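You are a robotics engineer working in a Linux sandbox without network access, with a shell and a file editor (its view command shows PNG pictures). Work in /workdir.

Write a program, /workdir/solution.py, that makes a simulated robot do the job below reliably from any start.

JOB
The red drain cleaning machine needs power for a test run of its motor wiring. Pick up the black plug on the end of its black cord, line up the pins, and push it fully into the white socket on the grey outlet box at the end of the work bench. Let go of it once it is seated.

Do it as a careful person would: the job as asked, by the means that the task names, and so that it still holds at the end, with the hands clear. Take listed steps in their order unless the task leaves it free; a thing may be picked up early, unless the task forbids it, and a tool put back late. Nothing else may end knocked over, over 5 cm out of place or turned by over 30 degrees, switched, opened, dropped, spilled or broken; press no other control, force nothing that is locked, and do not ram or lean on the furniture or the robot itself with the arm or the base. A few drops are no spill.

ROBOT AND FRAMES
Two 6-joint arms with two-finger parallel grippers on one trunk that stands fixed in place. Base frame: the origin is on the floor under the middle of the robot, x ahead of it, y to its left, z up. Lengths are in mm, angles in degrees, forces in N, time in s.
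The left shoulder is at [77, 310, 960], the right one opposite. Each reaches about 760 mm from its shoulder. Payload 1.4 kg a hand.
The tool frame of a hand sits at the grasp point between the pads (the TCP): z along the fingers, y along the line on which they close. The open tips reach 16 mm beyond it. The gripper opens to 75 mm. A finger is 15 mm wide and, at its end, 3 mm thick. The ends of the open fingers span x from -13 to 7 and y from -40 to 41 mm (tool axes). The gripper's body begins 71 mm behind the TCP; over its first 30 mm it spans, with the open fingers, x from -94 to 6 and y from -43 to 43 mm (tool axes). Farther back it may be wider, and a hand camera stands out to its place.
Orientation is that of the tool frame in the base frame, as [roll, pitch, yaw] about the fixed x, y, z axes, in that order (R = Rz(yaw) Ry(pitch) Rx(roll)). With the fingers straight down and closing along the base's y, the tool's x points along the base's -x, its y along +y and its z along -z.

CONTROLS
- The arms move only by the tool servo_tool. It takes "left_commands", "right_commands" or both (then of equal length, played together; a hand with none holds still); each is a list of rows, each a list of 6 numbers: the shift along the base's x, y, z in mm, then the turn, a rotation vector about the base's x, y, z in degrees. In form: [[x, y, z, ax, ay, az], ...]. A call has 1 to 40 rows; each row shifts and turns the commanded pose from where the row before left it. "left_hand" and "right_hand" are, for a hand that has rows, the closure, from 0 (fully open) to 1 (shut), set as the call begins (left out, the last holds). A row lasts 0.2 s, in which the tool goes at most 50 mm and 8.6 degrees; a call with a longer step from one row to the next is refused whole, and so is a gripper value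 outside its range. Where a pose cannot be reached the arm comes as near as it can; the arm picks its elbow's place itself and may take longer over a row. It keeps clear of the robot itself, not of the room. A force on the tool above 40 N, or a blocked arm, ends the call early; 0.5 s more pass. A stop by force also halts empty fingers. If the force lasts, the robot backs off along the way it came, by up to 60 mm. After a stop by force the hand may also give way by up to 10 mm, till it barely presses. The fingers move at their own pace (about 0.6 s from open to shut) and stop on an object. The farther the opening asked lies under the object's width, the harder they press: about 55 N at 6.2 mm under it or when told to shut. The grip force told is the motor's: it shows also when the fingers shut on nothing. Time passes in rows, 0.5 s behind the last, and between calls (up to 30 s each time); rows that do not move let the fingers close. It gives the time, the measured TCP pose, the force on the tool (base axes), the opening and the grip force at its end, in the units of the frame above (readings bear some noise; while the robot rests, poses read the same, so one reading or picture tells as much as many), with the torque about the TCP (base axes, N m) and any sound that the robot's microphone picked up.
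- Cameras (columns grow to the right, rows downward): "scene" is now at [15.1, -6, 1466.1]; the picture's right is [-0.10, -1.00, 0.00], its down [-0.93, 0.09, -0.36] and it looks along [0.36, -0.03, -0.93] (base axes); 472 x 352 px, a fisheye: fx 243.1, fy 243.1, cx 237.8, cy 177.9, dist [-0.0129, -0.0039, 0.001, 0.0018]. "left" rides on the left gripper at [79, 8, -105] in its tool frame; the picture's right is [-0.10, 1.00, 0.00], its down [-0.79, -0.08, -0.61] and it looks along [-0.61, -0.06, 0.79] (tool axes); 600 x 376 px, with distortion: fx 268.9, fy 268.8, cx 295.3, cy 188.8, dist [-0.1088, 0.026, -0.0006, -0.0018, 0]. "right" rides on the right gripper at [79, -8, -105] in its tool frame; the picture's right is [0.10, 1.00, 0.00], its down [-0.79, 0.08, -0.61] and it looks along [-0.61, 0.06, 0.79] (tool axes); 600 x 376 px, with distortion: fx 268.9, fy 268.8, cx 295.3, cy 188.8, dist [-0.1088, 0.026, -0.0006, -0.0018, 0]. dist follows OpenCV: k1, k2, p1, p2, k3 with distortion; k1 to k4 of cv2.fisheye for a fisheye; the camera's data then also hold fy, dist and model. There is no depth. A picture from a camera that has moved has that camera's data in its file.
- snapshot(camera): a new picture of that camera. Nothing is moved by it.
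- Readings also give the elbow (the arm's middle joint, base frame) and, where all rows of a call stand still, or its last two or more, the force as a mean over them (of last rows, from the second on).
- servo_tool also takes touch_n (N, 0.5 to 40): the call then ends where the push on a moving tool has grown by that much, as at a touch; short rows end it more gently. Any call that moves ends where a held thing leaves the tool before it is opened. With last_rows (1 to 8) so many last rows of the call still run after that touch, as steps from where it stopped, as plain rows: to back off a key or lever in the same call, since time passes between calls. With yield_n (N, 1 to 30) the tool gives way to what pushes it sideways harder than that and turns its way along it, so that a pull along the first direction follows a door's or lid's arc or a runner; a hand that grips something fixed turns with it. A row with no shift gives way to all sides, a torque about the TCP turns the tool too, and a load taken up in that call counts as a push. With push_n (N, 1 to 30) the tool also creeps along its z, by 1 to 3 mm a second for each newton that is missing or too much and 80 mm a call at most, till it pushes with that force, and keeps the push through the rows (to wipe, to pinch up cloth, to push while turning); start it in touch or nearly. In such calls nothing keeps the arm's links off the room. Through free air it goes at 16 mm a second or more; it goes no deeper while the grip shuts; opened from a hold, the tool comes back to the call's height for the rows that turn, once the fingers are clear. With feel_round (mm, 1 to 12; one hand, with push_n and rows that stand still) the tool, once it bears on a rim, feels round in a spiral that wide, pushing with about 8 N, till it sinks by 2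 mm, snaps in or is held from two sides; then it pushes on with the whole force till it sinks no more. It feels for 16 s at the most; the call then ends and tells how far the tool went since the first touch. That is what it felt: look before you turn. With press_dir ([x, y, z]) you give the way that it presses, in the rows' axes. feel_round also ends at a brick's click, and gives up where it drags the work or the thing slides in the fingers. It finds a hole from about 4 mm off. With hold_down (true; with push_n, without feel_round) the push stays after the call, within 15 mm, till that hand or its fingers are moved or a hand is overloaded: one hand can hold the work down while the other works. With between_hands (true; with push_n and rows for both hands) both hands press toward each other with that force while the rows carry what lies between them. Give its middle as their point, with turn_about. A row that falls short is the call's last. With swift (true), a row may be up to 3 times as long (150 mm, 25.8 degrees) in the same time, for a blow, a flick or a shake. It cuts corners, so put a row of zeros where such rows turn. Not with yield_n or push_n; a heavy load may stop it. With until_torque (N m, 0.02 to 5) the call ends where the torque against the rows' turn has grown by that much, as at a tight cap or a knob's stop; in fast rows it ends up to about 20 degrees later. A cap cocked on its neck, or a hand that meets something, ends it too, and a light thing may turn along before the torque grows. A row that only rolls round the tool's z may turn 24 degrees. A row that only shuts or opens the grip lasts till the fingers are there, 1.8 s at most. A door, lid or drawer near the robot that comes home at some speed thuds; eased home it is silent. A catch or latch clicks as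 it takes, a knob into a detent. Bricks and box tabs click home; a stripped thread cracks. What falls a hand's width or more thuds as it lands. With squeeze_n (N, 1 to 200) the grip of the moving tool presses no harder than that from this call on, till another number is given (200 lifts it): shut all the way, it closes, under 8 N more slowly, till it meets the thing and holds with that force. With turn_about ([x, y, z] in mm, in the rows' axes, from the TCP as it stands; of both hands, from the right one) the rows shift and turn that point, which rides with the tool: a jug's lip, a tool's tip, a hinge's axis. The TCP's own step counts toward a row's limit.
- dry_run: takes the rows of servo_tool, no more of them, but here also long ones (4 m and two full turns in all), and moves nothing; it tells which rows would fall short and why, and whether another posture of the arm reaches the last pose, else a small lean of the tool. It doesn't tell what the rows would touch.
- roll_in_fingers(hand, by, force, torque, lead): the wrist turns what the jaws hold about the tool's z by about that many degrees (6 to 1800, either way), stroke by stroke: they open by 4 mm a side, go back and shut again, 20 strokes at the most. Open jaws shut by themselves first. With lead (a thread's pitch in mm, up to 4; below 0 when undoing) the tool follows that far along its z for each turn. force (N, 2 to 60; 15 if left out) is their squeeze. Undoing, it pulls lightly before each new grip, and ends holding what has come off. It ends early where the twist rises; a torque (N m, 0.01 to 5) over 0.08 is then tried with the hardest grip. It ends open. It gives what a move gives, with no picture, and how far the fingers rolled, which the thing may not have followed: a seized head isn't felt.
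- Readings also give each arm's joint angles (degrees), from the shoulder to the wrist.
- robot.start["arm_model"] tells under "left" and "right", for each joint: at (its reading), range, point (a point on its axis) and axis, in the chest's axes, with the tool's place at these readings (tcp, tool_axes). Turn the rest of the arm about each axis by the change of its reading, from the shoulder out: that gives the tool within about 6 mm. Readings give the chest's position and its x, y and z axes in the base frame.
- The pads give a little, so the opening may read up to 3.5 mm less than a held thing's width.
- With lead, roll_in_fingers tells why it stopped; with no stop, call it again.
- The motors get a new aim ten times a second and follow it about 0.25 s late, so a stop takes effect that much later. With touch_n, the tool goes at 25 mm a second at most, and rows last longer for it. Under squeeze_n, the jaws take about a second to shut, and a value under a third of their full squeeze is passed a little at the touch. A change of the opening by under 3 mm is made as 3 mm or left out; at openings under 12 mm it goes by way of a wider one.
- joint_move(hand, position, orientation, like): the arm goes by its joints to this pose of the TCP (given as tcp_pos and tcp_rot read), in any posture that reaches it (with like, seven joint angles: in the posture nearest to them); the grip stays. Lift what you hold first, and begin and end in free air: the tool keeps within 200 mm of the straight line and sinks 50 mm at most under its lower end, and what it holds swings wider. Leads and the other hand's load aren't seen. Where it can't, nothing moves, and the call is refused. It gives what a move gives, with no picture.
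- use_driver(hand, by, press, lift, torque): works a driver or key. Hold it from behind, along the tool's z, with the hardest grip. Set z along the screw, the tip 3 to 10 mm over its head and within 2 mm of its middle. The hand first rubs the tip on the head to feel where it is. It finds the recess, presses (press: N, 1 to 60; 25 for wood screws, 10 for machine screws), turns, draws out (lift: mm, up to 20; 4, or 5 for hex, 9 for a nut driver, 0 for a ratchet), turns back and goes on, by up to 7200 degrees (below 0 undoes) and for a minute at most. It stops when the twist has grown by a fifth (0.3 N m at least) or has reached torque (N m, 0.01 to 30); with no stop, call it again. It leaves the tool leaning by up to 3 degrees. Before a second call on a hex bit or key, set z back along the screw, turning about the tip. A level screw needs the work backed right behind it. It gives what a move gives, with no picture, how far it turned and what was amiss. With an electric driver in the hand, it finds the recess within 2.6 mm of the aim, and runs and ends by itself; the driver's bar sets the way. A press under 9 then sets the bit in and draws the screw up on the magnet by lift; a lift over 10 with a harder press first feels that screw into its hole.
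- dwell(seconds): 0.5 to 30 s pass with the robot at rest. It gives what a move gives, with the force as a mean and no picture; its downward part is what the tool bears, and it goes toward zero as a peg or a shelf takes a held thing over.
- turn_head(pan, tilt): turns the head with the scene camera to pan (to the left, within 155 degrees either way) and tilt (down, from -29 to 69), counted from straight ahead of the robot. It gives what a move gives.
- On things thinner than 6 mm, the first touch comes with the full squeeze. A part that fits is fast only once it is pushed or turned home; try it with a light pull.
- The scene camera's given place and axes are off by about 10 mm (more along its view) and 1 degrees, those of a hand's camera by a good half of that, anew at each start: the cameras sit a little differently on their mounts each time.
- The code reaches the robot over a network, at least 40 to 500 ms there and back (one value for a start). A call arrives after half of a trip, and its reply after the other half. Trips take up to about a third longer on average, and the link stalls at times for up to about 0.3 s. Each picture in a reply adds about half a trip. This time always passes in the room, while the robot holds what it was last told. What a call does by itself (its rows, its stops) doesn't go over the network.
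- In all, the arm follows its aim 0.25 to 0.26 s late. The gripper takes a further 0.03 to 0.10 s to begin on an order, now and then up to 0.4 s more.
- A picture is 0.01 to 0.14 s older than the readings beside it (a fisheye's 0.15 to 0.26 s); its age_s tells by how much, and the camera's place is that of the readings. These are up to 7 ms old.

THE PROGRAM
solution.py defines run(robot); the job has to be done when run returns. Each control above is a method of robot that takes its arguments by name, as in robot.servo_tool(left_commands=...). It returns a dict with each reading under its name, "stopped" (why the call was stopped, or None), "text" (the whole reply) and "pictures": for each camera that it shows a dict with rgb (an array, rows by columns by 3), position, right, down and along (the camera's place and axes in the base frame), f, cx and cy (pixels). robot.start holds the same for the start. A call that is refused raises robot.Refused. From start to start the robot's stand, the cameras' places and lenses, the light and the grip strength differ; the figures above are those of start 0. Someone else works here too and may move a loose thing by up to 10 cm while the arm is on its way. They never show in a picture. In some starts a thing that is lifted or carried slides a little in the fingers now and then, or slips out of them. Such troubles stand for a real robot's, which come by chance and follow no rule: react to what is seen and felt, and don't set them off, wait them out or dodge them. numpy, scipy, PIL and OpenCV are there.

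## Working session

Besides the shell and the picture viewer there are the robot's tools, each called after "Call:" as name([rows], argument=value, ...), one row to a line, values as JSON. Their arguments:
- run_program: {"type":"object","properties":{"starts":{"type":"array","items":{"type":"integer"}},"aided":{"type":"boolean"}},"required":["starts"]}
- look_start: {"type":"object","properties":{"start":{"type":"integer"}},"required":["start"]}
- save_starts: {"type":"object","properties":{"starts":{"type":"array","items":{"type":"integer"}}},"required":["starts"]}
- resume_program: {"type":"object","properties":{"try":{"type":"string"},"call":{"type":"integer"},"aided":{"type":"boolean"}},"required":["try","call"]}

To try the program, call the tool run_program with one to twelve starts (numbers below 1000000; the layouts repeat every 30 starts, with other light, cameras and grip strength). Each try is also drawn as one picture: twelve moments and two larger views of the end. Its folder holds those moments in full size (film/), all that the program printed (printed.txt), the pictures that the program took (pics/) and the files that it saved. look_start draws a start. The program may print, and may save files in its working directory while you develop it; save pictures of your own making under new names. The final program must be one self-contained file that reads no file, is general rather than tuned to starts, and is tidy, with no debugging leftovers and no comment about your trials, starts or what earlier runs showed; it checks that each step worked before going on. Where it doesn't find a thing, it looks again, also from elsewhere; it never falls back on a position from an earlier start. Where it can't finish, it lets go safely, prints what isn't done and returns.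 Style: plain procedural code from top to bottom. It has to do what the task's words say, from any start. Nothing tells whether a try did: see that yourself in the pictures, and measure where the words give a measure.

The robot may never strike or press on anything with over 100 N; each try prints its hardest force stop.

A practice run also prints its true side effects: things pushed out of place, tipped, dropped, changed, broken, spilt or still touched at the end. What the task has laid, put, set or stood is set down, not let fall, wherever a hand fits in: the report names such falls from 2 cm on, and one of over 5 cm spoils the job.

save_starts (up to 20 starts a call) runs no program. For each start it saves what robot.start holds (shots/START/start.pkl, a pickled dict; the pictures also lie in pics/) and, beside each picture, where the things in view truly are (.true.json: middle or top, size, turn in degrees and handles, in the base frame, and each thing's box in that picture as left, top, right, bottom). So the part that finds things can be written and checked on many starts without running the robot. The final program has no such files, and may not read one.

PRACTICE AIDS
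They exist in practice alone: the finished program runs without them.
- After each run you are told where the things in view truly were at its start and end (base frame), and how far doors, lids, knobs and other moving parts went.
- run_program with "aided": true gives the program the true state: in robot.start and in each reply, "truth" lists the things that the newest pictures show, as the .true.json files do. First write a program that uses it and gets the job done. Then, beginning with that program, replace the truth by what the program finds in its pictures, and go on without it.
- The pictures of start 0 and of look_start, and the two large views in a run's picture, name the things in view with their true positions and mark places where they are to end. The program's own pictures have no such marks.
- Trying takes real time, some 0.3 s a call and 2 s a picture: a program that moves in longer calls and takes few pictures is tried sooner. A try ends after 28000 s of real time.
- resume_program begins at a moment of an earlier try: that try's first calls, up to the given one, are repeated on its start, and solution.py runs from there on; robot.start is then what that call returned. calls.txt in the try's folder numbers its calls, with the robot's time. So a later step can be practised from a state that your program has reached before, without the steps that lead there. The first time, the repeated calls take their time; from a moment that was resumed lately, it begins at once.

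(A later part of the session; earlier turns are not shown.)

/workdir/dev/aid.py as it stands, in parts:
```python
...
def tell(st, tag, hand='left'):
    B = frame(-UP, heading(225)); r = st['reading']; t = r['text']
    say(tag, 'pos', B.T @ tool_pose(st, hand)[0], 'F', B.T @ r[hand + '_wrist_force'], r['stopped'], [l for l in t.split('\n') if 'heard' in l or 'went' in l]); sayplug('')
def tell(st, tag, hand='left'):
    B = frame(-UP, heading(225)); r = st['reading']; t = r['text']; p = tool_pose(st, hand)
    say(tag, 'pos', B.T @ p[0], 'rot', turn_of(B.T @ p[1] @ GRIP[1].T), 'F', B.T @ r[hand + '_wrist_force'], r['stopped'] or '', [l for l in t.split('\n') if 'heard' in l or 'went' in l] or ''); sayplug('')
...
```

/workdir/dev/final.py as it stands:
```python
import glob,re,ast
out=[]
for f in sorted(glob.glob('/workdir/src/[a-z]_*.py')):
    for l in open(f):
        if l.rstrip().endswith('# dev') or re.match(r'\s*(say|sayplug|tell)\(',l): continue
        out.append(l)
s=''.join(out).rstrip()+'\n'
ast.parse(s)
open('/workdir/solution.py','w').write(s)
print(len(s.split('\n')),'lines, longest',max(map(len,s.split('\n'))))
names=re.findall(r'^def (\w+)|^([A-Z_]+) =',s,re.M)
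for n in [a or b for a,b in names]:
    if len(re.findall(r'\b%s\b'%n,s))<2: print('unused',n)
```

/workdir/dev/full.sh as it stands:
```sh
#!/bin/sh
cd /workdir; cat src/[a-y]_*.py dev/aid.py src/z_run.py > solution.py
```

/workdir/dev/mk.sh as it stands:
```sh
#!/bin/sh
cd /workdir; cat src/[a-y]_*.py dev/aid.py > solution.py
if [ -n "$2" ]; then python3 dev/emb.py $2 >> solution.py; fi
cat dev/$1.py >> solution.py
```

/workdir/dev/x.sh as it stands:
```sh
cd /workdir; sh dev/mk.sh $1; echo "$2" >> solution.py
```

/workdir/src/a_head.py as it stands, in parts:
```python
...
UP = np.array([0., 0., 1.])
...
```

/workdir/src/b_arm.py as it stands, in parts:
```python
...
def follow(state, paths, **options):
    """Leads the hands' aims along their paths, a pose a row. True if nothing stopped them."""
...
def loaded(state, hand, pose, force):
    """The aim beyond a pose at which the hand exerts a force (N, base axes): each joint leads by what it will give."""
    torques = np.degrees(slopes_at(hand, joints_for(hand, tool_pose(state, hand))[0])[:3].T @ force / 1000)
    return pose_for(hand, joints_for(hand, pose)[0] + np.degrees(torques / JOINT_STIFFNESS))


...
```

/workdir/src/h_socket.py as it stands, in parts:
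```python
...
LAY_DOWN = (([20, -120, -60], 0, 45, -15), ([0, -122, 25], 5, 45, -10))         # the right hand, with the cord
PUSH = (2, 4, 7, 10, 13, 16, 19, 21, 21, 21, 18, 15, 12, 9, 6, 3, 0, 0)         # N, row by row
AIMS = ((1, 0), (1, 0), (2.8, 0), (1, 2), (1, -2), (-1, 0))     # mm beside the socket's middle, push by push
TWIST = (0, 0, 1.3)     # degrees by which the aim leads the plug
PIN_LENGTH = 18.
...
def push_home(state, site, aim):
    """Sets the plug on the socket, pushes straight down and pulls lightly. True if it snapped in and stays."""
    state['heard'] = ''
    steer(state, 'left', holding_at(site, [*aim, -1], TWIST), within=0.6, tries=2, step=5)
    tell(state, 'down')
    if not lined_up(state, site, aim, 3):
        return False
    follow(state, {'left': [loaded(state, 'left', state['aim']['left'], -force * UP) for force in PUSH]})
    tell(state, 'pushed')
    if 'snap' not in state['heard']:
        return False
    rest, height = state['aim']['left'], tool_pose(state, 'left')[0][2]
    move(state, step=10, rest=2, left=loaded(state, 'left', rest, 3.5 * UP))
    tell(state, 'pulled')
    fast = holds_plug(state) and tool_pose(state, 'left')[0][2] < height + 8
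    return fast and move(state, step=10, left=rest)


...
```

Call:
resume_program(try="044_start214", call=65, aided=true)

```text
start 214: the program ran to its end; ended at 92 s after 1 calls; force stops 0; side effects: mains plug is still touched; mains cord is still touched; picture: runs/051_start214/film.png
truly, at the start (base frame, mm): machine plug middle [641.0, 82.0, 772.0], turned 135.0 degrees; bench outlet middle [585.0, -129.0, 806.0], turned -135.0 degrees; outlet test button middle [605.0, -149.0, 808.0], slid to -0.0 (shut 0.0, open 2.0); outlet reset button middle [616.0, -161.0, 808.0], slid to -0.0 (shut 0.0, open 2.0)
truly, at the end (base frame, mm): machine plug middle [585.0, -129.0, 834.0], turned -134.0 degrees; bench outlet middle [585.0, -129.0, 806.0], turned -135.0 degrees; outlet test button middle [605.0, -149.0, 808.0], slid to -0.0 (shut 0.0, open 2.0); outlet reset button middle [616.0, -161.0, 808.0], slid to -0.0 (shut 0.0, open 2.0); new motor pulley middle [785.0, -226.0, 835.0], turned to 0.0 degrees (shut 0.0, open 360.0); new motor cord locknut middle [780.0, -106.0, 859.0], turned to 0.0 degrees (shut 0.0, open 3.0); new motor box cover middle [801.0, -52.0, 862.0], turned -135.0 degrees; new motor direction switch middle [830.0, -73.0, 909.0], turned to -0.0 degrees (shut -24.0, open 24.0); new motor middle [865.0, -121.0, 838.0], turned -135.0 degrees; new motor hose barb middle [836.0, -27.0, 801.0], turned to -0.0 degrees (shut 0.0, open 3.0); machine cord middle [795.0, 91.0, 905.0]; spanner middle [973.0, 11.0, 764.0], turned -51.0 degrees
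truly, parts that move: outlet test button slides from 0 (shut) to 2 (open) mm: -0 at the start, -0 to -0 on the way, -0 at the end; outlet reset button slides from 0 (shut) to 2 (open) mm: -0 at the start, -0 to -0 on the way, -0 at the end; new motor pulley turns from 0 (shut) to 360 (open) degrees: 0 at the start, 0 to 0 on the way, 0 at the end; new motor cord locknut turns from 0 (shut) to 3 (open) degrees: 0 at the start, 0 to 0 on the way, 0 at the end; new motor hose barb turns from 0 (shut) to 3 (open) degrees: -0 at the start, -0 to -0 on the way, -0 at the end; new motor direction switch turns from -24 (shut) to 24 (open) degrees: -0 at the start, -0 to -0 on the way, -0 at the end
21 False dp [-1.2 -0.5  3.5] F [  2.  27. -10.] [0. 0. 0.] snap row 9 (left hand): the arm was blocked; the commanded pose
```

```bash
cd /workdir; sh dev/x.sh e25 "PEAKS=(10,13,16,19,22,25); HOLD_ROWS=1; BIAS=0; FACTOR=1"
```

```text
(no output)
```

Call:
resume_program(try="044_start214", call=87, aided=true)

```text
start 214: the program ran to its end; ended at 120 s after 2 calls; force stops 0; side effects: mains plug is still touched; mains cord is still touched; picture: runs/052_start214/film.png
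truly, at the start (base frame, mm): machine plug middle [641.0, 82.0, 772.0], turned 135.0 degrees; bench outlet middle [585.0, -129.0, 806.0], turned -135.0 degrees; outlet test button middle [605.0, -149.0, 808.0], slid to -0.0 (shut 0.0, open 2.0); outlet reset button middle [616.0, -161.0, 808.0], slid to -0.0 (shut 0.0, open 2.0)
truly, at the end (base frame, mm): machine plug middle [585.0, -129.0, 834.0], turned -136.0 degrees; bench outlet middle [585.0, -129.0, 806.0], turned -135.0 degrees; outlet test button middle [605.0, -149.0, 808.0], slid to -0.0 (shut 0.0, open 2.0); outlet reset button middle [616.0, -161.0, 808.0], slid to -0.0 (shut 0.0, open 2.0); new motor pulley middle [785.0, -226.0, 835.0], turned to 0.0 degrees (shut 0.0, open 360.0); new motor cord locknut middle [780.0, -106.0, 859.0], turned to 0.0 degrees (shut 0.0, open 3.0); new motor box cover middle [801.0, -52.0, 862.0], turned -135.0 degrees; new motor direction switch middle [830.0, -73.0, 909.0], turned to -0.0 degrees (shut -24.0, open 24.0); new motor hose barb middle [836.0, -27.0, 801.0], turned to -0.0 degrees (shut 0.0, open 3.0); new motor middle [865.0, -121.0, 838.0], turned -135.0 degrees; machine cord middle [793.0, 92.0, 904.0]; spanner middle [973.0, 11.0, 764.0], turned -51.0 degrees
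truly, parts that move: outlet test button slides from 0 (shut) to 2 (open) mm: -0 at the start, -0 to -0 on the way, -0 at the end; outlet reset button slides from 0 (shut) to 2 (open) mm: -0 at the start, -0 to -0 on the way, -0 at the end; new motor pulley turns from 0 (shut) to 360 (open) degrees: 0 at the start, 0 to 0 on the way, 0 at the end; new motor cord locknut turns from 0 (shut) to 3 (open) degrees: 0 at the start, 0 to 0 on the way, 0 at the end; new motor direction switch turns from -24 (shut) to 24 (open) degrees: -0 at the start, -0 to -0 on the way, -0 at the end; new motor hose barb turns from 0 (shut) to 3 (open) degrees: -0 at the start, -0 to -0 on the way, -0 at the end
10 True dp [ 0.1 -0.8  0.5] F [-2.  1. -2.] [ 0.  0. -2.]  
13 True dp [ 0.4 -0.4  1.4] F [-3. -8. -0.] [0. 0. 0.] snap
```

```bash
cd /workdir; python3 - <<'E'
p='src/h_socket.py'; s=open(p).read()
s=s.replace('''PUSH = (2, 4, 7, 10, 13, 16, 19, 21, 21, 21, 18, 15, 12, 9, 6, 3, 0, 0)         # N, row by row
AIMS = ((1, 0), (1, 0), (2.8, 0), (1, 2), (1, -2), (-1, 0))     # mm beside the socket's middle, push by push
''','''PUSHES = (12, 14, 16, 19, 22)       # N, till the plug snaps in
AIMS = ((1, 0), (1, 0), (2.8, 0), (1, 2), (1, -2), (-1, 0))     # mm beside the socket's middle, attempt by attempt
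''')
s=s.replace('''    """Sets the plug on the socket, pushes straight down and pulls lightly. True if it snapped in and stays."""''','''    """Sets the plug on the socket, pushes straight down ever harder and pulls lightly. True if it snapped in and stays."""''')
s=s.replace('''    follow(state, {'left': [loaded(state, 'left', state['aim']['left'], -force * UP) for force in PUSH]})
    tell(state, 'pushed')
''','''    for peak in PUSHES:
        ramp = np.linspace(0, peak, int(peak / 3.4) + 2)
        path = [loaded(state, 'left', state['aim']['left'], -force * UP) for force in (*ramp[1:], *ramp[::-1], 0)]
        tell(state, 'before %d' % peak)  # dev
        if not follow(state, {'left': path}) or 'snap' in state['heard']:
            break
    tell(state, 'pushed %d' % peak)
''')
open(p,'w').write(s)
E
sh dev/full.sh; cat dev/s.py
```

```text
import sys,glob,re
for f in sorted(glob.glob('/workdir/runs/%s*/log.txt'%sys.argv[1]),key=lambda f:int(f.split('start')[1].split('/')[0])):
    L=open(f).read().split('\n'); o=[]
    T=lambda i: L[i+1].split('TRUE')[1].strip().replace('.00','') if i+1<len(L) and 'TRUE' in L[i+1] else ''
    dish=[l.split()[-2].replace('.00','') for l in L if 'dish' in l]
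    for i,l in enumerate(L):
        if ' down ' in l: o.append('D'+T(i))
        if ' pushed ' in l: o.append('SNAP' if 'snap' in l else 'no')
        if ' sits ' in l: o.append('s'+l.split()[2])
        if 'take back' in l or 'could not' in l or 'not found' in l: o.append(l)
        if ' hanging ' in l: o.append('h'+l.split()[2])
        if ' aside ' in l: o.append('a'+l.split()[2][:-3])
    print(f.split('/')[3][4:],' '.join(o),'| dish',' '.join(dish[:3]+dish[-1:]))
```

Call:
run_program(starts=[214,124,34,120,42,36,40,37,217,218], aided=true)

```text
start 214: the program ran to its end; ended at 129 s after 87 calls; force stops 0; side effects: none; picture: runs/053_start214/film.png
truly, at the start (base frame, mm): machine plug middle [641.0, 82.0, 772.0], turned 135.0 degrees; bench outlet middle [585.0, -129.0, 806.0], turned -135.0 degrees; outlet test button middle [605.0, -149.0, 808.0], slid to -0.0 (shut 0.0, open 2.0); outlet reset button middle [616.0, -161.0, 808.0], slid to -0.0 (shut 0.0, open 2.0)
truly, at the end (base frame, mm): machine plug middle [585.0, -129.0, 834.0], turned -134.0 degrees; bench outlet middle [585.0, -129.0, 806.0], turned -135.0 degrees
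truly, parts that move: outlet test button slides from 0 (shut) to 2 (open) mm: -0 at the start, -0 to -0 on the way, -0 at the end; outlet reset button slides from 0 (shut) to 2 (open) mm: -0 at the start, -0 to -0 on the way, -0 at the end; new motor pulley turns from 0 (shut) to 360 (open) degrees: 0 at the start, 0 to 0 on the way, 0 at the end; new motor hose barb turns from 0 (shut) to 3 (open) degrees: -0 at the start, -0 to -0 on the way, -0 at the end; new motor reset button slides from 0 (shut) to 3 (open) mm: -0 at the start, -0 to -0 on the way, -0 at the end; new motor cord locknut turns from 0 (shut) to 3 (open) degrees: 0 at the start, 0 to 0 on the way, 0 at the end
The plug is seated in the socket.

start 124: the program ran to its end; ended at 125 s after 89 calls; force stops 0; side effects: none; picture: runs/053_start124/film.png
truly, at the start (base frame, mm): machine plug middle [641.0, 82.0, 772.0], turned 135.0 degrees; bench outlet middle [585.0, -129.0, 806.0], turned -135.0 degrees; outlet test button middle [605.0, -149.0, 808.0], slid to -0.0 (shut 0.0, open 2.0); outlet reset button middle [616.0, -160.0, 808.0], slid to -0.0 (shut 0.0, open 2.0)
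truly, at the end (base frame, mm): machine plug middle [585.0, -129.0, 834.0], turned -136.0 degrees; bench outlet middle [585.0, -129.0, 806.0], turned -135.0 degrees; outlet test button middle [605.0, -149.0, 808.0], slid to -0.0 (shut 0.0, open 2.0); outlet reset button middle [616.0, -160.0, 808.0], slid to -0.0 (shut 0.0, open 2.0)
truly, parts that move: outlet test button slides from 0 (shut) to 2 (open) mm: -0 at the start, -0 to -0 on the way, -0 at the end; outlet reset button slides from 0 (shut) to 2 (open) mm: -0 at the start, -0 to -0 on the way, -0 at the end; new motor pulley turns from 0 (shut) to 360 (open) degrees: 0 at the start, 0 to 0 on the way, 0 at the end; new motor hose barb turns from 0 (shut) to 3 (open) degrees: -0 at the start, -0 to -0 on the way, -0 at the end; new motor reset button slides from 0 (shut) to 3 (open) mm: -0 at the start, -0 to -0 on the way, -0 at the end; new motor direction switch turns from -24 (shut) to 24 (open) degrees: -0 at the start, -0 to -0 on the way, -0 at the end; new motor cord locknut turns from 0 (shut) to 3 (open) degrees: 0 at the start, 0 to 0 on the way, 0 at the end
The plug is seated in the socket.

start 34: the program ran to its end; ended at 160 s after 86 calls; force stops 0; side effects: none; picture: runs/053_start34/film.png
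truly, at the start (base frame, mm): machine plug middle [641.0, 82.0, 772.0], turned 135.0 degrees; bench outlet middle [585.0, -129.0, 806.0], turned -135.0 degrees; outlet test button middle [605.0, -149.0, 808.0], slid to -0.0 (shut 0.0, open 2.0); outlet reset button middle [616.0, -160.0, 808.0], slid to -0.0 (shut 0.0, open 2.0)
truly, at the end (base frame, mm): machine plug middle [585.0, -129.0, 834.0], turned -135.0 degrees; bench outlet middle [585.0, -129.0, 806.0], turned -135.0 degrees
truly, parts that move: outlet test button slides from 0 (shut) to 2 (open) mm: -0 at the start, -0 to -0 on the way, -0 at the end; outlet reset button slides from 0 (shut) to 2 (open) mm: -0 at the start, -0 to -0 on the way, -0 at the end; new motor pulley turns from 0 (shut) to 360 (open) degrees: 0 at the start, 0 to 0 on the way, 0 at the end; new motor hose barb turns from 0 (shut) to 3 (open) degrees: -0 at the start, -0 to -0 on the way, -0 at the end; new motor reset button slides from 0 (shut) to 3 (open) mm: -0 at the start, -0 to -0 on the way, -0 at the end; new motor cord locknut turns from 0 (shut) to 3 (open) degrees: 0 at the start, 0 to 0 on the way, 0 at the end; new motor direction switch turns from -24 (shut) to 24 (open) degrees: -0 at the start, -0 to -0 on the way, -0 at the end
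The plug is seated in the socket.

start 120: the program ran to its end; ended at 155 s after 89 calls; force stops 0; side effects: none; picture: runs/053_start120/film.png
truly, at the start (base frame, mm): machine plug middle [641.0, 82.0, 772.0], turned 135.0 degrees; bench outlet middle [585.0, -129.0, 806.0], turned -135.0 degrees; outlet test button middle [605.0, -149.0, 808.0], slid to -0.0 (shut 0.0, open 2.0); outlet reset button middle [616.0, -160.0, 808.0], slid to -0.0 (shut 0.0, open 2.0)
truly, at the end (base frame, mm): machine plug middle [585.0, -129.0, 834.0], turned -137.0 degrees; bench outlet middle [585.0, -129.0, 806.0], turned -135.0 degrees; outlet test button middle [605.0, -149.0, 808.0], slid to -0.0 (shut 0.0, open 2.0)
truly, parts that move: outlet test button slides from 0 (shut) to 2 (open) mm: -0 at the start, -0 to -0 on the way, -0 at the end; outlet reset button slides from 0 (shut) to 2 (open) mm: -0 at the start, -0 to -0 on the way, -0 at the end; new motor pulley turns from 0 (shut) to 360 (open) degrees: 0 at the start, 0 to 0 on the way, 0 at the end; new motor hose barb turns from 0 (shut) to 3 (open) degrees: -0 at the start, -0 to -0 on the way, -0 at the end; new motor reset button slides from 0 (shut) to 3 (open) mm: -0 at the start, -0 to -0 on the way, -0 at the end; new motor cord locknut turns from 0 (shut) to 3 (open) degrees: 0 at the start, 0 to 0 on the way, 0 at the end
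The plug is seated in the socket.

start 42: the program ran to its end; ended at 133 s after 84 calls; force stops 0; side effects: none; picture: runs/053_start42/film.png
truly, at the start (base frame, mm): machine plug middle [641.0, 82.0, 772.0], turned 135.0 degrees; bench outlet middle [585.0, -129.0, 806.0], turned -135.0 degrees; outlet test button middle [605.0, -149.0, 808.0], slid to -0.0 (shut 0.0, open 2.0); outlet reset button middle [616.0, -160.0, 808.0], slid to -0.0 (shut 0.0, open 2.0)
truly, at the end (base frame, mm): machine plug middle [585.0, -129.0, 834.0], turned -135.0 degrees; bench outlet middle [585.0, -129.0, 806.0], turned -135.0 degrees
truly, parts that move: outlet test button slides from 0 (shut) to 2 (open) mm: -0 at the start, -0 to -0 on the way, -0 at the end; outlet reset button slides from 0 (shut) to 2 (open) mm: -0 at the start, -0 to -0 on the way, -0 at the end; new motor pulley turns from 0 (shut) to 360 (open) degrees: 0 at the start, 0 to 0 on the way, 0 at the end; new motor hose barb turns from 0 (shut) to 3 (open) degrees: -0 at the start, -0 to -0 on the way, -0 at the end; new motor cord locknut turns from 0 (shut) to 3 (open) degrees: 0 at the start, 0 to 0 on the way, 0 at the end; new motor direction switch turns from -24 (shut) to 24 (open) degrees: -0 at the start, -0 to -0 on the way, -0 at the end
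The plug is seated in the socket.

start 36: the program ran to its end; ended at 132 s after 88 calls; force stops 0; side effects: none; picture: runs/053_start36/film.png
truly, at the start (base frame, mm): machine plug middle [570.0, 82.0, 772.0], turned 135.0 degrees; bench outlet middle [514.0, -129.0, 806.0], turned -135.0 degrees; outlet test button middle [534.0, -149.0, 808.0], slid to -0.0 (shut 0.0, open 2.0); outlet reset button middle [545.0, -160.0, 808.0], slid to -0.0 (shut 0.0, open 2.0)
truly, at the end (base frame, mm): machine plug middle [514.0, -129.0, 834.0], turned -135.0 degrees; bench outlet middle [514.0, -129.0, 806.0], turned -135.0 degrees; outlet reset button middle [545.0, -160.0, 808.0], slid to -0.0 (shut 0.0, open 2.0); outlet test button middle [534.0, -149.0, 808.0], slid to -0.0 (shut 0.0, open 2.0)
truly, parts that move: outlet test button slides from 0 (shut) to 2 (open) mm: -0 at the start, -0 to -0 on the way, -0 at the end; outlet reset button slides from 0 (shut) to 2 (open) mm: -0 at the start, -0 to -0 on the way, -0 at the end; new motor direction switch turns from -24 (shut) to 24 (open) degrees: -0 at the start, -0 to -0 on the way, -0 at the end; new motor pulley turns from 0 (shut) to 360 (open) degrees: 0 at the start, 0 to 0 on the way, 0 at the end; new motor hose barb turns from 0 (shut) to 3 (open) degrees: -0 at the start, -0 to -0 on the way, -0 at the end; new motor reset button slides from 0 (shut) to 3 (open) mm: -0 at the start, -0 to -0 on the way, -0 at the end; new motor cord locknut turns from 0 (shut) to 3 (open) degrees: 0 at the start, 0 to 0 on the way, 0 at the end
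The plug is seated in the socket.

start 40: the program ran to its end; ended at 129 s after 82 calls; force stops 0; side effects: none; picture: runs/053_start40/film.png
truly, at the start (base frame, mm): machine plug middle [570.0, 82.0, 772.0], turned 135.0 degrees; bench outlet middle [514.0, -129.0, 806.0], turned -135.0 degrees; outlet test button middle [534.0, -149.0, 808.0], slid to -0.0 (shut 0.0, open 2.0); outlet reset button middle [545.0, -161.0, 808.0], slid to -0.0 (shut 0.0, open 2.0)
truly, at the end (base frame, mm): machine plug middle [514.0, -129.0, 834.0], turned -133.0 degrees; bench outlet middle [514.0, -129.0, 806.0], turned -135.0 degrees; outlet reset button middle [545.0, -161.0, 808.0], slid to -0.0 (shut 0.0, open 2.0); outlet test button middle [534.0, -149.0, 808.0], slid to -0.0 (shut 0.0, open 2.0)
truly, parts that move: outlet test button slides from 0 (shut) to 2 (open) mm: -0 at the start, -0 to -0 on the way, -0 at the end; outlet reset button slides from 0 (shut) to 2 (open) mm: -0 at the start, -0 to -0 on the way, -0 at the end; new motor pulley turns from 0 (shut) to 360 (open) degrees: 0 at the start, 0 to 0 on the way, 0 at the end; new motor hose barb turns from 0 (shut) to 3 (open) degrees: -0 at the start, -0 to -0 on the way, -0 at the end; new motor direction switch turns from -24 (shut) to 24 (open) degrees: -0 at the start, -0 to -0 on the way, -0 at the end; new motor reset button slides from 0 (shut) to 3 (open) mm: -0 at the start, -0 to -0 on the way, -0 at the end; new motor cord locknut turns from 0 (shut) to 3 (open) degrees: 0 at the start, 0 to 0 on the way, 0 at the end
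The plug is seated in the socket.

start 37: the program ran to its end; ended at 116 s after 81 calls; force stops 0; side effects: none; picture: runs/053_start37/film.png
truly, at the start (base frame, mm): machine plug middle [605.0, 117.0, 772.0], turned 135.0 degrees; bench outlet middle [549.0, -94.0, 806.0], turned -135.0 degrees; outlet test button middle [569.0, -114.0, 808.0], slid to -0.0 (shut 0.0, open 2.0); outlet reset button middle [581.0, -125.0, 808.0], slid to -0.0 (shut 0.0, open 2.0)
truly, at the end (base frame, mm): machine plug middle [549.0, -94.0, 834.0], turned -135.0 degrees; bench outlet middle [549.0, -94.0, 806.0], turned -135.0 degrees; outlet reset button middle [581.0, -125.0, 808.0], slid to -0.0 (shut 0.0, open 2.0); outlet test button middle [569.0, -114.0, 808.0], slid to -0.0 (shut 0.0, open 2.0)
truly, parts that move: outlet test button slides from 0 (shut) to 2 (open) mm: -0 at the start, -0 to -0 on the way, -0 at the end; outlet reset button slides from 0 (shut) to 2 (open) mm: -0 at the start, -0 to -0 on the way, -0 at the end; new motor pulley turns from 0 (shut) to 360 (open) degrees: 0 at the start, 0 to 0 on the way, 0 at the end; new motor direction switch turns from -24 (shut) to 24 (open) degrees: -0 at the start, -0 to -0 on the way, -0 at the end; new motor reset button slides from 0 (shut) to 3 (open) mm: -0 at the start, -0 to -0 on the way, -0 at the end; new motor cord locknut turns from 0 (shut) to 3 (open) degrees: 0 at the start, 0 to 0 on the way, 0 at the end; new motor hose barb turns from 0 (shut) to 3 (open) degrees: -0 at the start, -0 to -0 on the way, -0 at the end
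The plug is seated in the socket.

start 217: the program ran to its end; ended at 377 s after 234 calls; force stops 0; side effects: none; picture: runs/053_start217/film.png
truly, at the start (base frame, mm): machine plug middle [605.0, 118.0, 772.0], turned 135.0 degrees; bench outlet middle [549.0, -94.0, 806.0], turned -135.0 degrees; outlet test button middle [569.0, -114.0, 808.0], slid to -0.0 (shut 0.0, open 2.0); outlet reset button middle [581.0, -125.0, 808.0], slid to -0.0 (shut 0.0, open 2.0)
truly, at the end (base frame, mm): machine plug middle [355.0, 59.0, 785.0], turned 96.0 degrees; bench outlet middle [549.0, -94.0, 806.0], turned -135.0 degrees; machine cord middle [668.0, 262.0, 858.0]; outlet reset button middle [581.0, -125.0, 808.0], slid to -0.0 (shut 0.0, open 2.0); outlet test button middle [569.0, -114.0, 808.0], slid to -0.0 (shut 0.0, open 2.0)
truly, parts that move: outlet test button slides from 0 (shut) to 2 (open) mm: -0 at the start, -0 to -0 on the way, -0 at the end; outlet reset button slides from 0 (shut) to 2 (open) mm: -0 at the start, -0 to -0 on the way, -0 at the end; new motor pulley turns from 0 (shut) to 360 (open) degrees: 0 at the start, 0 to 0 on the way, 0 at the end; new motor hose barb turns from 0 (shut) to 3 (open) degrees: -0 at the start, -0 to -0 on the way, -0 at the end; new motor reset button slides from 0 (shut) to 3 (open) mm: -0 at the start, -0 to -0 on the way, -0 at the end; new motor direction switch turns from -24 (shut) to 24 (open) degrees: -0 at the start, -0 to -0 on the way, -0 at the end; new motor cord locknut turns from 0 (shut) to 3 (open) degrees: 0 at the start, 0 to 0 on the way, 0 at the end
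The plug is not in the socket: the cord could not be picked up.

start 218: the program ran to its end; ended at 255 s after 151 calls; force stops 0; side effects: none; picture: runs/053_start218/film.png
truly, at the start (base frame, mm): machine plug middle [641.0, 82.0, 772.0], turned 135.0 degrees; bench outlet middle [585.0, -129.0, 806.0], turned -135.0 degrees; outlet test button middle [605.0, -149.0, 808.0], slid to -0.0 (shut 0.0, open 2.0); outlet reset button middle [616.0, -160.0, 808.0], slid to -0.0 (shut 0.0, open 2.0)
truly, at the end (base frame, mm): machine plug middle [585.0, -129.0, 834.0], turned -134.0 degrees; bench outlet middle [585.0, -129.0, 806.0], turned -135.0 degrees
truly, parts that move: outlet test button slides from 0 (shut) to 2 (open) mm: -0 at the start, -0 to -0 on the way, -0 at the end; outlet reset button slides from 0 (shut) to 2 (open) mm: -0 at the start, -0 to -0 on the way, -0 at the end; new motor pulley turns from 0 (shut) to 360 (open) degrees: 0 at the start, 0 to 0 on the way, -0 at the end; new motor hose barb turns from 0 (shut) to 3 (open) degrees: -0 at the start, -0 to -0 on the way, -0 at the end; new motor reset button slides from 0 (shut) to 3 (open) mm: -0 at the start, -0 to -0 on the way, -0 at the end; new motor cord locknut turns from 0 (shut) to 3 (open) degrees: 0 at the start, 0 to 0 on the way, -0 at the end; new motor direction switch turns from -24 (shut) to 24 (open) degrees: -0 at the start, -0 to -0 on the way, -0 at the end
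The plug is seated in the socket.
```

```bash
cd /workdir; for d in runs/053*; do echo $d $(grep -o 'pushed [0-9]*' $d/log.txt | tr '\n' ' ') $(grep -c 'stopped' $d/log.txt); done; python3 dev/s.py 053 | cut -c1-330; grep -v 'box\|dish' runs/053_start217/log.txt | awk -F'[# ]' '$2>=56' | cut -c1-130 | head -90
```

```text
runs/053_start120 pushed 19 0
runs/053_start124 pushed 19 0
runs/053_start214 pushed 19 0
runs/053_start217 0
runs/053_start218 pushed 16 0
runs/053_start34 pushed 19 0
runs/053_start36 pushed 16 0
runs/053_start37 pushed 14 0
runs/053_start40 pushed 19 0
runs/053_start42 pushed 19 0
start34 a-4 h0.85 h0.86 D[0.7,-0.7,-2.0] -135 1 SNAP s0.69 s0.55 | dish -132 -132 -132 -132
start36 a-9 h0.83 h0.85 D[0.0,0.0,-2.0] -135 2 SNAP s0.59 s0.57 | dish -135 -135 -135 -135
start37 a-9 h0.81 D[-0.7,-2.1,-2.0] -135 3 SNAP s0.71 s0.82 | dish -135 -135 -135 -135
start40 a-4 h0.88 D[0.0,0.0,-2.0] -133 1 SNAP s0.69 s0.63 | dish -135 -135 -135 -135
start42 a-3 h0.78 h0.94 h0.96 D[0.7,-0.7,-2.0] -135 0 SNAP s0.73 s0.64 | dish -138 -139 -139 -139
start120 a-3 h0.83 h0.93 h0.96 D[0.0,0.0,-2.0] -136 2 SNAP s0.88 s0.77 | dish -134 -134 -134 -134
start124 a-4 h0.81 h0.87 h0.85 D[0.7,0.7,-2.0] -136 1 SNAP s0.85 s0.71 | dish -135 -135 -135 -135
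start214 a-2 h0.79 h0.87 h0.88 D[0.0,0.0,-2.0] -134 0 SNAP s0.82 s0.79 | dish -135 -135 -135 -135
start217 a-7 h0.77 D[-12.7,-52.3,-6.0] -17 40 #66 take back 37.30 7.70 h0.59 h0.66 h0.64 h0.68 #113 the plug could not be seated 59.60 7.70 a43 a42 a42 #136 the cord could not be picked up 74.60 0.00 a-1 h0.94 h0.93 h0.86 h0.93 h0.93 h0.44 h0.40 h0.36 h0.41 h0.58 #211 the plug could not be seated 60.40 5.40 #229 the cord could n
start218 a-5 h0.82 h0.75 #63 take back 37.40 7.80 h0.80 h0.70 h0.70 h0.80 D[-0.0,-1.4,-2.0] -135 1 SNAP s0.76 s0.73 | dish -130 -130 -130 -130
#56   side 0.74 [1.9,5.4,-36.3] [1.4,0.1,1.9] -> [2.0,0.4,-36.5] [1.3,0.1,2.0]
#56     TRUE  [0.7,-0.7,-37.0] -133.00 1
#60   side 0.76 [1.2,0.2,-6.2] [-0.2,0.0,1.2] -> [1.3,-2.8,-8.3] [-0.2,0.0,1.2]
#60     TRUE  [-0.7,-2.1,-7.0] -132.00 2
#64   side 0.74 [1.0,0.2,-7.8] [-0.0,0.0,1.3] -> [1.0,0.8,-6.7] [-0.0,-0.0,1.3]
#64     TRUE  [0.0,1.4,-5.0] -133.00 2
#64 FUMBLE push_home 1 left
#66 down pos [-324.6,-462.4,-812.5] rot [-5.0,-1.9,2.8] F [-0.3,5.7,-2.2]  
#66     TRUE  [-12.7,-52.3,-6.0] -17.00 40
#66 take back 37.30 7.70
#76 hanging 0.59 [-117.2,36.7,113.3] [-17.2,35.5,12.1] 20.66
#79 hanging 0.66 [-107.9,9.3,124.2] [-17.1,38.4,8.3] 23.55
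#81 approach 90 0.29 [-180.3,83.5,-173.3] [-11.5,47.2,-12.6]
#81     TRUE  [-199.4,96.2,-177.0] -152.00 61
#85 hanging 0.64 [-110.9,8.7,123.5] [-16.3,36.6,7.6] 24.32
#87 approach 90 0.45 [-180.0,80.2,-176.7] [-1.5,57.0,7.4]
#87     TRUE  [-200.1,96.9,-181.0] -151.00 59
#90 approach 40 0.25 [-151.2,38.0,-171.3] [-2.0,61.4,8.3]
#90     TRUE  [-166.9,31.1,-173.0] 166.00 76
#94 hanging 0.68 [-99.4,8.4,125.0] [11.2,40.8,-4.6] 54.90
#96 approach 90 0.61 [-188.0,109.4,-169.2] [18.6,38.7,-21.5]
#96     TRUE  [-188.8,145.0,-183.0] -117.00 59
#99 approach 40 0.70 [-188.2,80.1,-174.9] [30.1,43.2,-8.6]
#99     TRUE  [-197.3,113.8,-185.0] -142.00 59
#102 approach 12 0.75 [-186.5,48.8,-174.5] [37.3,46.8,2.1]
#102     TRUE  [-195.9,87.0,-179.0] -158.00 64
#105     TRUE 29.60 [-206.5,93.3,-187.0] -157.00 63
#107 held 0.74 [-0.1,8.4,17.7] [5.7,-2.2,-0.9] 11.26
#113 the plug could not be seated 59.60 7.70
#113     TRUE  [-182.4,233.3,55.0] -172.00 98
#122 bench plug 0 90 0.67 [-6.6,-3.8,-4.1]
#122     TRUE  [-178.2,202.2,61.0] -165.00 90
#126 aside 43.00 0.69
#129 aside 42.00 0.66
#131 aside 42.00 0.71
#136 cord 0.00
#136     TRUE  [-67.2,268.0,62.0] 158.00 90
#136 the cord could not be picked up 74.60 0.00
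#136     TRUE  [-67.2,268.0,62.0] 158.00 90
#145 bench plug 0 90 0.69 [-9.9,-3.2,-4.9]
#145     TRUE  [-56.6,282.8,61.0] 170.00 88
#149 aside -1.00 0.83
#152 cord 5.40
#152     TRUE  [-55.9,292.0,61.0] 172.00 87
#157 hanging 0.94 [-23.5,-83.0,37.9] [-10.8,32.5,-10.0] -8.36
#160 hanging 0.93 [-25.8,-89.6,40.5] [-6.4,35.7,-10.0] 24.12
#162 approach 90 0.51 [-124.8,40.0,-229.9] [1.8,25.4,-23.2]
#162     TRUE  [-129.4,64.3,-249.0] 164.00 32
#167 approach 40 0.22 [-121.3,19.1,-222.1] [-0.4,28.6,-39.8]
#167     TRUE  [-101.8,18.4,-219.0] 147.00 36
#171 hanging 0.86 [-9.9,-98.8,63.9] [-16.5,35.8,-2.3] 5.15
#174 hanging 0.93 [-8.0,-99.5,61.9] [-25.6,30.4,-2.9] -9.99
#177 hanging 0.93 [-7.8,-99.7,61.0] [-23.5,32.9,-0.7] 17.60
#179 approach 90 0.49 [-75.9,100.8,-207.4] [-19.2,24.7,-11.0]
#179     TRUE  [-88.4,115.3,-226.0] 151.00 36
#184 approach 40 0.22 [-68.3,92.6,-226.7] [-21.9,27.6,-22.4]
#184     TRUE  [-7.1,128.7,-141.0] 92.00 54
#188 hanging 0.44 [44.6,-47.5,145.7] [-14.1,27.5,8.7] 66.17
#190 hanging 0.40 [-233.4,-42.0,141.6] [-16.2,76.3,16.3] 5.81
#192 hanging 0.36 [-236.1,-71.4,180.2] [5.1,83.8,2.1] 19.63
#196 hanging 0.41 [-205.0,-11.0,136.1] [-4.3,6.7,12.8] 47.28
#198 hanging 0.58 [-8.1,-12.1,90.3] [11.7,-5.5,-38.8] 29.52
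#200 approach 90 0.50 [-92.1,151.7,-148.8] [9.7,-7.5,-30.9]
#200     TRUE  [-30.4,139.3,-154.0] 124.00 55
#205 approach 40 0.21 [-84.9,127.8,-145.3] [8.5,-15.3,-32.3]
#205     TRUE  [-29.0,118.1,-164.0] 122.00 54
#211 the plug could not be seated 60.40 5.40
#211     TRUE  [43.1,211.4,52.0] 119.00 61
#229 the cord could not be picked up 75.00 75.00
#229     TRUE  [29.0,245.4,49.0] 96.00 90
#232     TRUE end [29.0,245.4,49.0] 96.00 90
```

View /workdir/runs/053_start217/film.png

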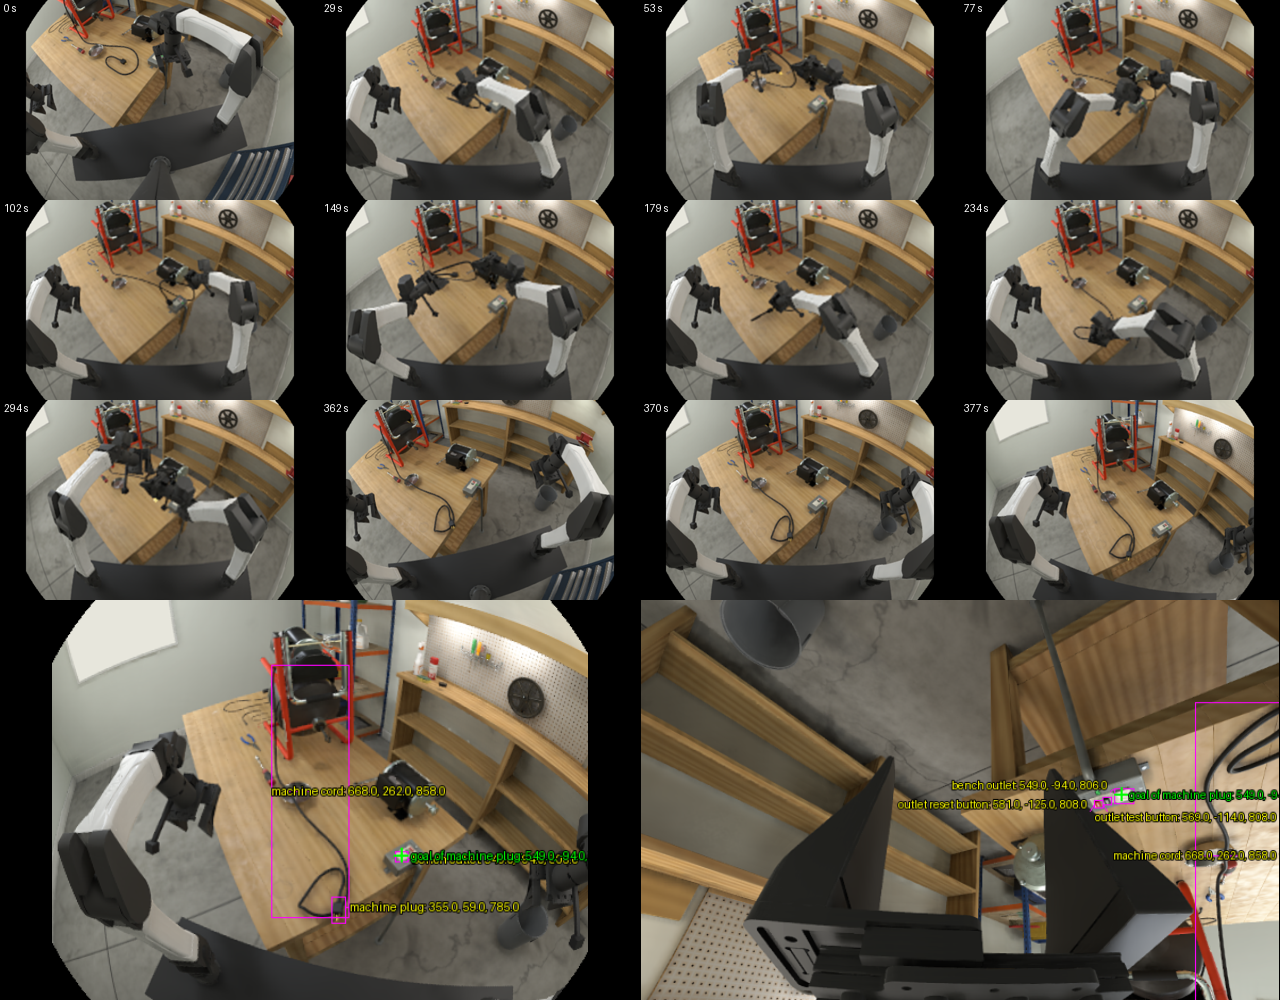

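```bash
cd /workdir; sed -i 's/^PUSHES = (12, 14, 16, 19, 22)  /PUSHES = (13, 16, 19, 22, 25)  /' src/h_socket.py; grep -n PUSHES src/h_socket.py; python3 dev/final.py; sed -n '/^def find_mount/,/^# -* picking up the cord/p' solution.py; python3 -m pyflakes solution.py 2>&1 | head
```

```text
15:PUSHES = (13, 16, 19, 22, 25)       # N, till the plug snaps in
140:    for peak in PUSHES:
1088 lines, longest 128
unused run
def find_mount(state, hand):
    """Measures from the open fingertips how the hand's camera sits. True if they were clear to see."""
    state['mount'].pop(hand, None)
    view, tool = take_view(state, hand), tool_pose(state, hand)
    seen, share = locate(view, fingers(opening(state, hand)), tool, [6, 6, 6, 0.6, 0.6, 0.6], 36,
                         ranges=np.arange(0.88, 1.13, 0.02))
    state['mount'][hand] = chain(inverse(view['camera']), chain(chain(tool, inverse(seen)), view['camera']))
    return share > 0.65


# ---------------------------------------------------------------- finding things from above

CELL = 2.5                                  # mm a pixel in a top view
AREA = np.array([[200., -550.], [1000., 550.]])
BENCH_GUESS = 760.                          # a work bench's usual height; the hands feel for it later
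STRIDE = 6.                                 # mm between the points of a traced cord


def top_view(view, height):
    """The picture laid out on a level plane: rows along x, columns along y."""
    x, y = np.meshgrid(*(np.arange(low, high, CELL) for low, high in AREA.T), indexing='ij')
    pixels = pixels_of(view, np.dstack([x, y, np.full_like(x, height)])).astype(np.float32)
    return np.maximum(cv2.remap(view['rgb'], pixels, None, cv2.INTER_CUBIC), 0)


def in_top_view(image, points):
    return sampled(image, ((points[..., :2] - AREA[0]) / CELL)[..., ::-1])


def disc(diameter):
    size = int(diameter / CELL / 2) * 2 + 1
    return cv2.getStructuringElement(cv2.MORPH_ELLIPSE, (size, size))


def darker_than_ground(top, size):
    """How much darker (up to 1) than their surroundings the things narrower than `size` are in a top view."""
    light = top.mean(axis=2)
    ground = cv2.morphologyEx(cv2.medianBlur(light, 5), cv2.MORPH_CLOSE, disc(size))
    return np.pad((1 - (light + 5) / (ground + 5))[1:-1, 1:-1], 1)


def outlet_from_above(view):
    """The outlet's rough pose, from its grey top with white plate, black and red button; None if not seen."""
    height = BENCH_GUESS + OUTLET[5]['points'][:, 2].max()
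    top = top_view(view, height)
    r, g, b = np.moveaxis(top / (cv2.blur(top.mean(axis=2), (41, 41))[..., None] + 20), 2, 0)
    colours = np.dstack([(r + g + b) / 3, 1.5 * (r - g), 1.5 * (g - b)]).astype(np.float32)
    patches = [(0, [1.4, 0.05, 0.1]), (1, [1.3, 0.05, 0.1]), (2, [0.4, 0, 0]), (3, [0.8, 0.8, 0.05])]
    best, pose = 0., None
    for yaw in range(0, 360, 10):
        axes = frame(-UP, heading(yaw))
        pattern = np.full((27, 27, 3), [0.8, 0, 0], np.float32)
        for index, colour in patches:
            corners = (OUTLET[index]['points'] + [0, 20, 0]) @ axes.T[:, 1::-1] / CELL + 13
            cv2.fillConvexPoly(pattern, cv2.convexHull(np.round(corners * 16).astype(np.int32)), colour, shift=4)
        match = cv2.matchTemplate(colours, cv2.GaussianBlur(pattern, (0, 0), 1), cv2.TM_CCOEFF_NORMED)
        if match.max() > best:
            middle = AREA[0] + CELL * (np.array(np.unravel_index(match.argmax(), match.shape)) + 13)
            best, pose = match.max(), (np.append(middle, height) + 20 * axes[:, 1], axes)
    pose, share = fit([view], OUTLET, pose, [5, 5, 0.1, 0.1, 0.1, 6], (3, 2, 2, 2))
    return pose if best > 0.65 and share > 0.6 else None


def traced_from(ridge, start, steps=100):
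    """The best smooth path along a thin dark line from a point, and how clear it is at each of its points."""
    ways = np.arange(0., 360., 10.)
    paths = np.tile(np.append(start, 0.), (len(ways), 1, 1))
    scores = np.zeros(len(ways))
    for step in range(steps):
        bends = np.array([0.]) if step < 4 else np.array([-15, -8, -3, 0, 3, 8, 15.])
        parents = np.repeat(np.arange(len(ways)), len(bends))
        bend = np.tile(bends, len(ways))
        way = ways[parents] + bend
        ahead = np.column_stack([np.cos(np.radians(way)), np.sin(np.radians(way))])
        point = paths[parents, -1, :2] + STRIDE * ahead
        middle, left, right = (in_top_view(ridge, point + d * ahead[:, ::-1] * [-1, 1]) for d in (0, -11, 11))
        clear = middle - (step >= 4) * (left + right) / 2
        score = scores[parents] + clear - 0.0006 * bend ** 2
        order = np.argsort(-score)
        _, first = np.unique(np.round(np.column_stack([point / 2, way % 360 / 6]))[order], axis=0, return_index=True)
        kept = order[np.sort(first)[:150]]
        paths = np.concatenate([paths[parents[kept]], np.column_stack([point, clear])[kept, None]], axis=1)
        ways, scores = way[kept], score[kept]
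    return paths[0, :, :2], paths[0, :, 2]


def cord_from_above(view, bench):
    """Points along the cord, from the middle of the plug on; None if not seen.

    The plug is a dark lump of its own size with bare wood round it, from which a long dark line runs.
    """
    top = top_view(view, bench + 5)
    dark = darker_than_ground(top, 70)
    warmth = (top[..., 0] - top[..., 2]) / (top.mean(axis=2) + 15)
    wood = ((warmth > np.percentile(warmth, [15, 80]).mean()) & (dark < 0.4)).astype(np.float32)
    ring = disc(100) - np.pad(disc(60), 8)
    bare = np.clip((cv2.filter2D(wood, -1, ring / ring.sum()) - 0.45) / 0.35, 0, 1)
    lumps = cv2.GaussianBlur(cv2.morphologyEx(dark, cv2.MORPH_OPEN, disc(20)), (0, 0), 3)
    lumps *= bare * (1 - cv2.blur(wood, (7, 7)))
    peaks = np.argwhere((lumps == cv2.dilate(lumps, disc(40))) & (lumps > 0.15))
    best, cord = 0.2, None
    for peak in sorted(peaks, key=lambda peak: -lumps[tuple(peak)])[:6]:
        path, clear = traced_from(dark, AREA[0] + CELL * peak)
        worth = np.sort(clear[5:75])[:50].mean() * lumps[tuple(peak)]
        if worth > best:
            best, cord = worth, np.column_stack([path, np.full(len(path), bench + 4)])
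    return cord


# ---------------------------------------------------------------- picking up the cord
python3.13: No module named pyflakes
```

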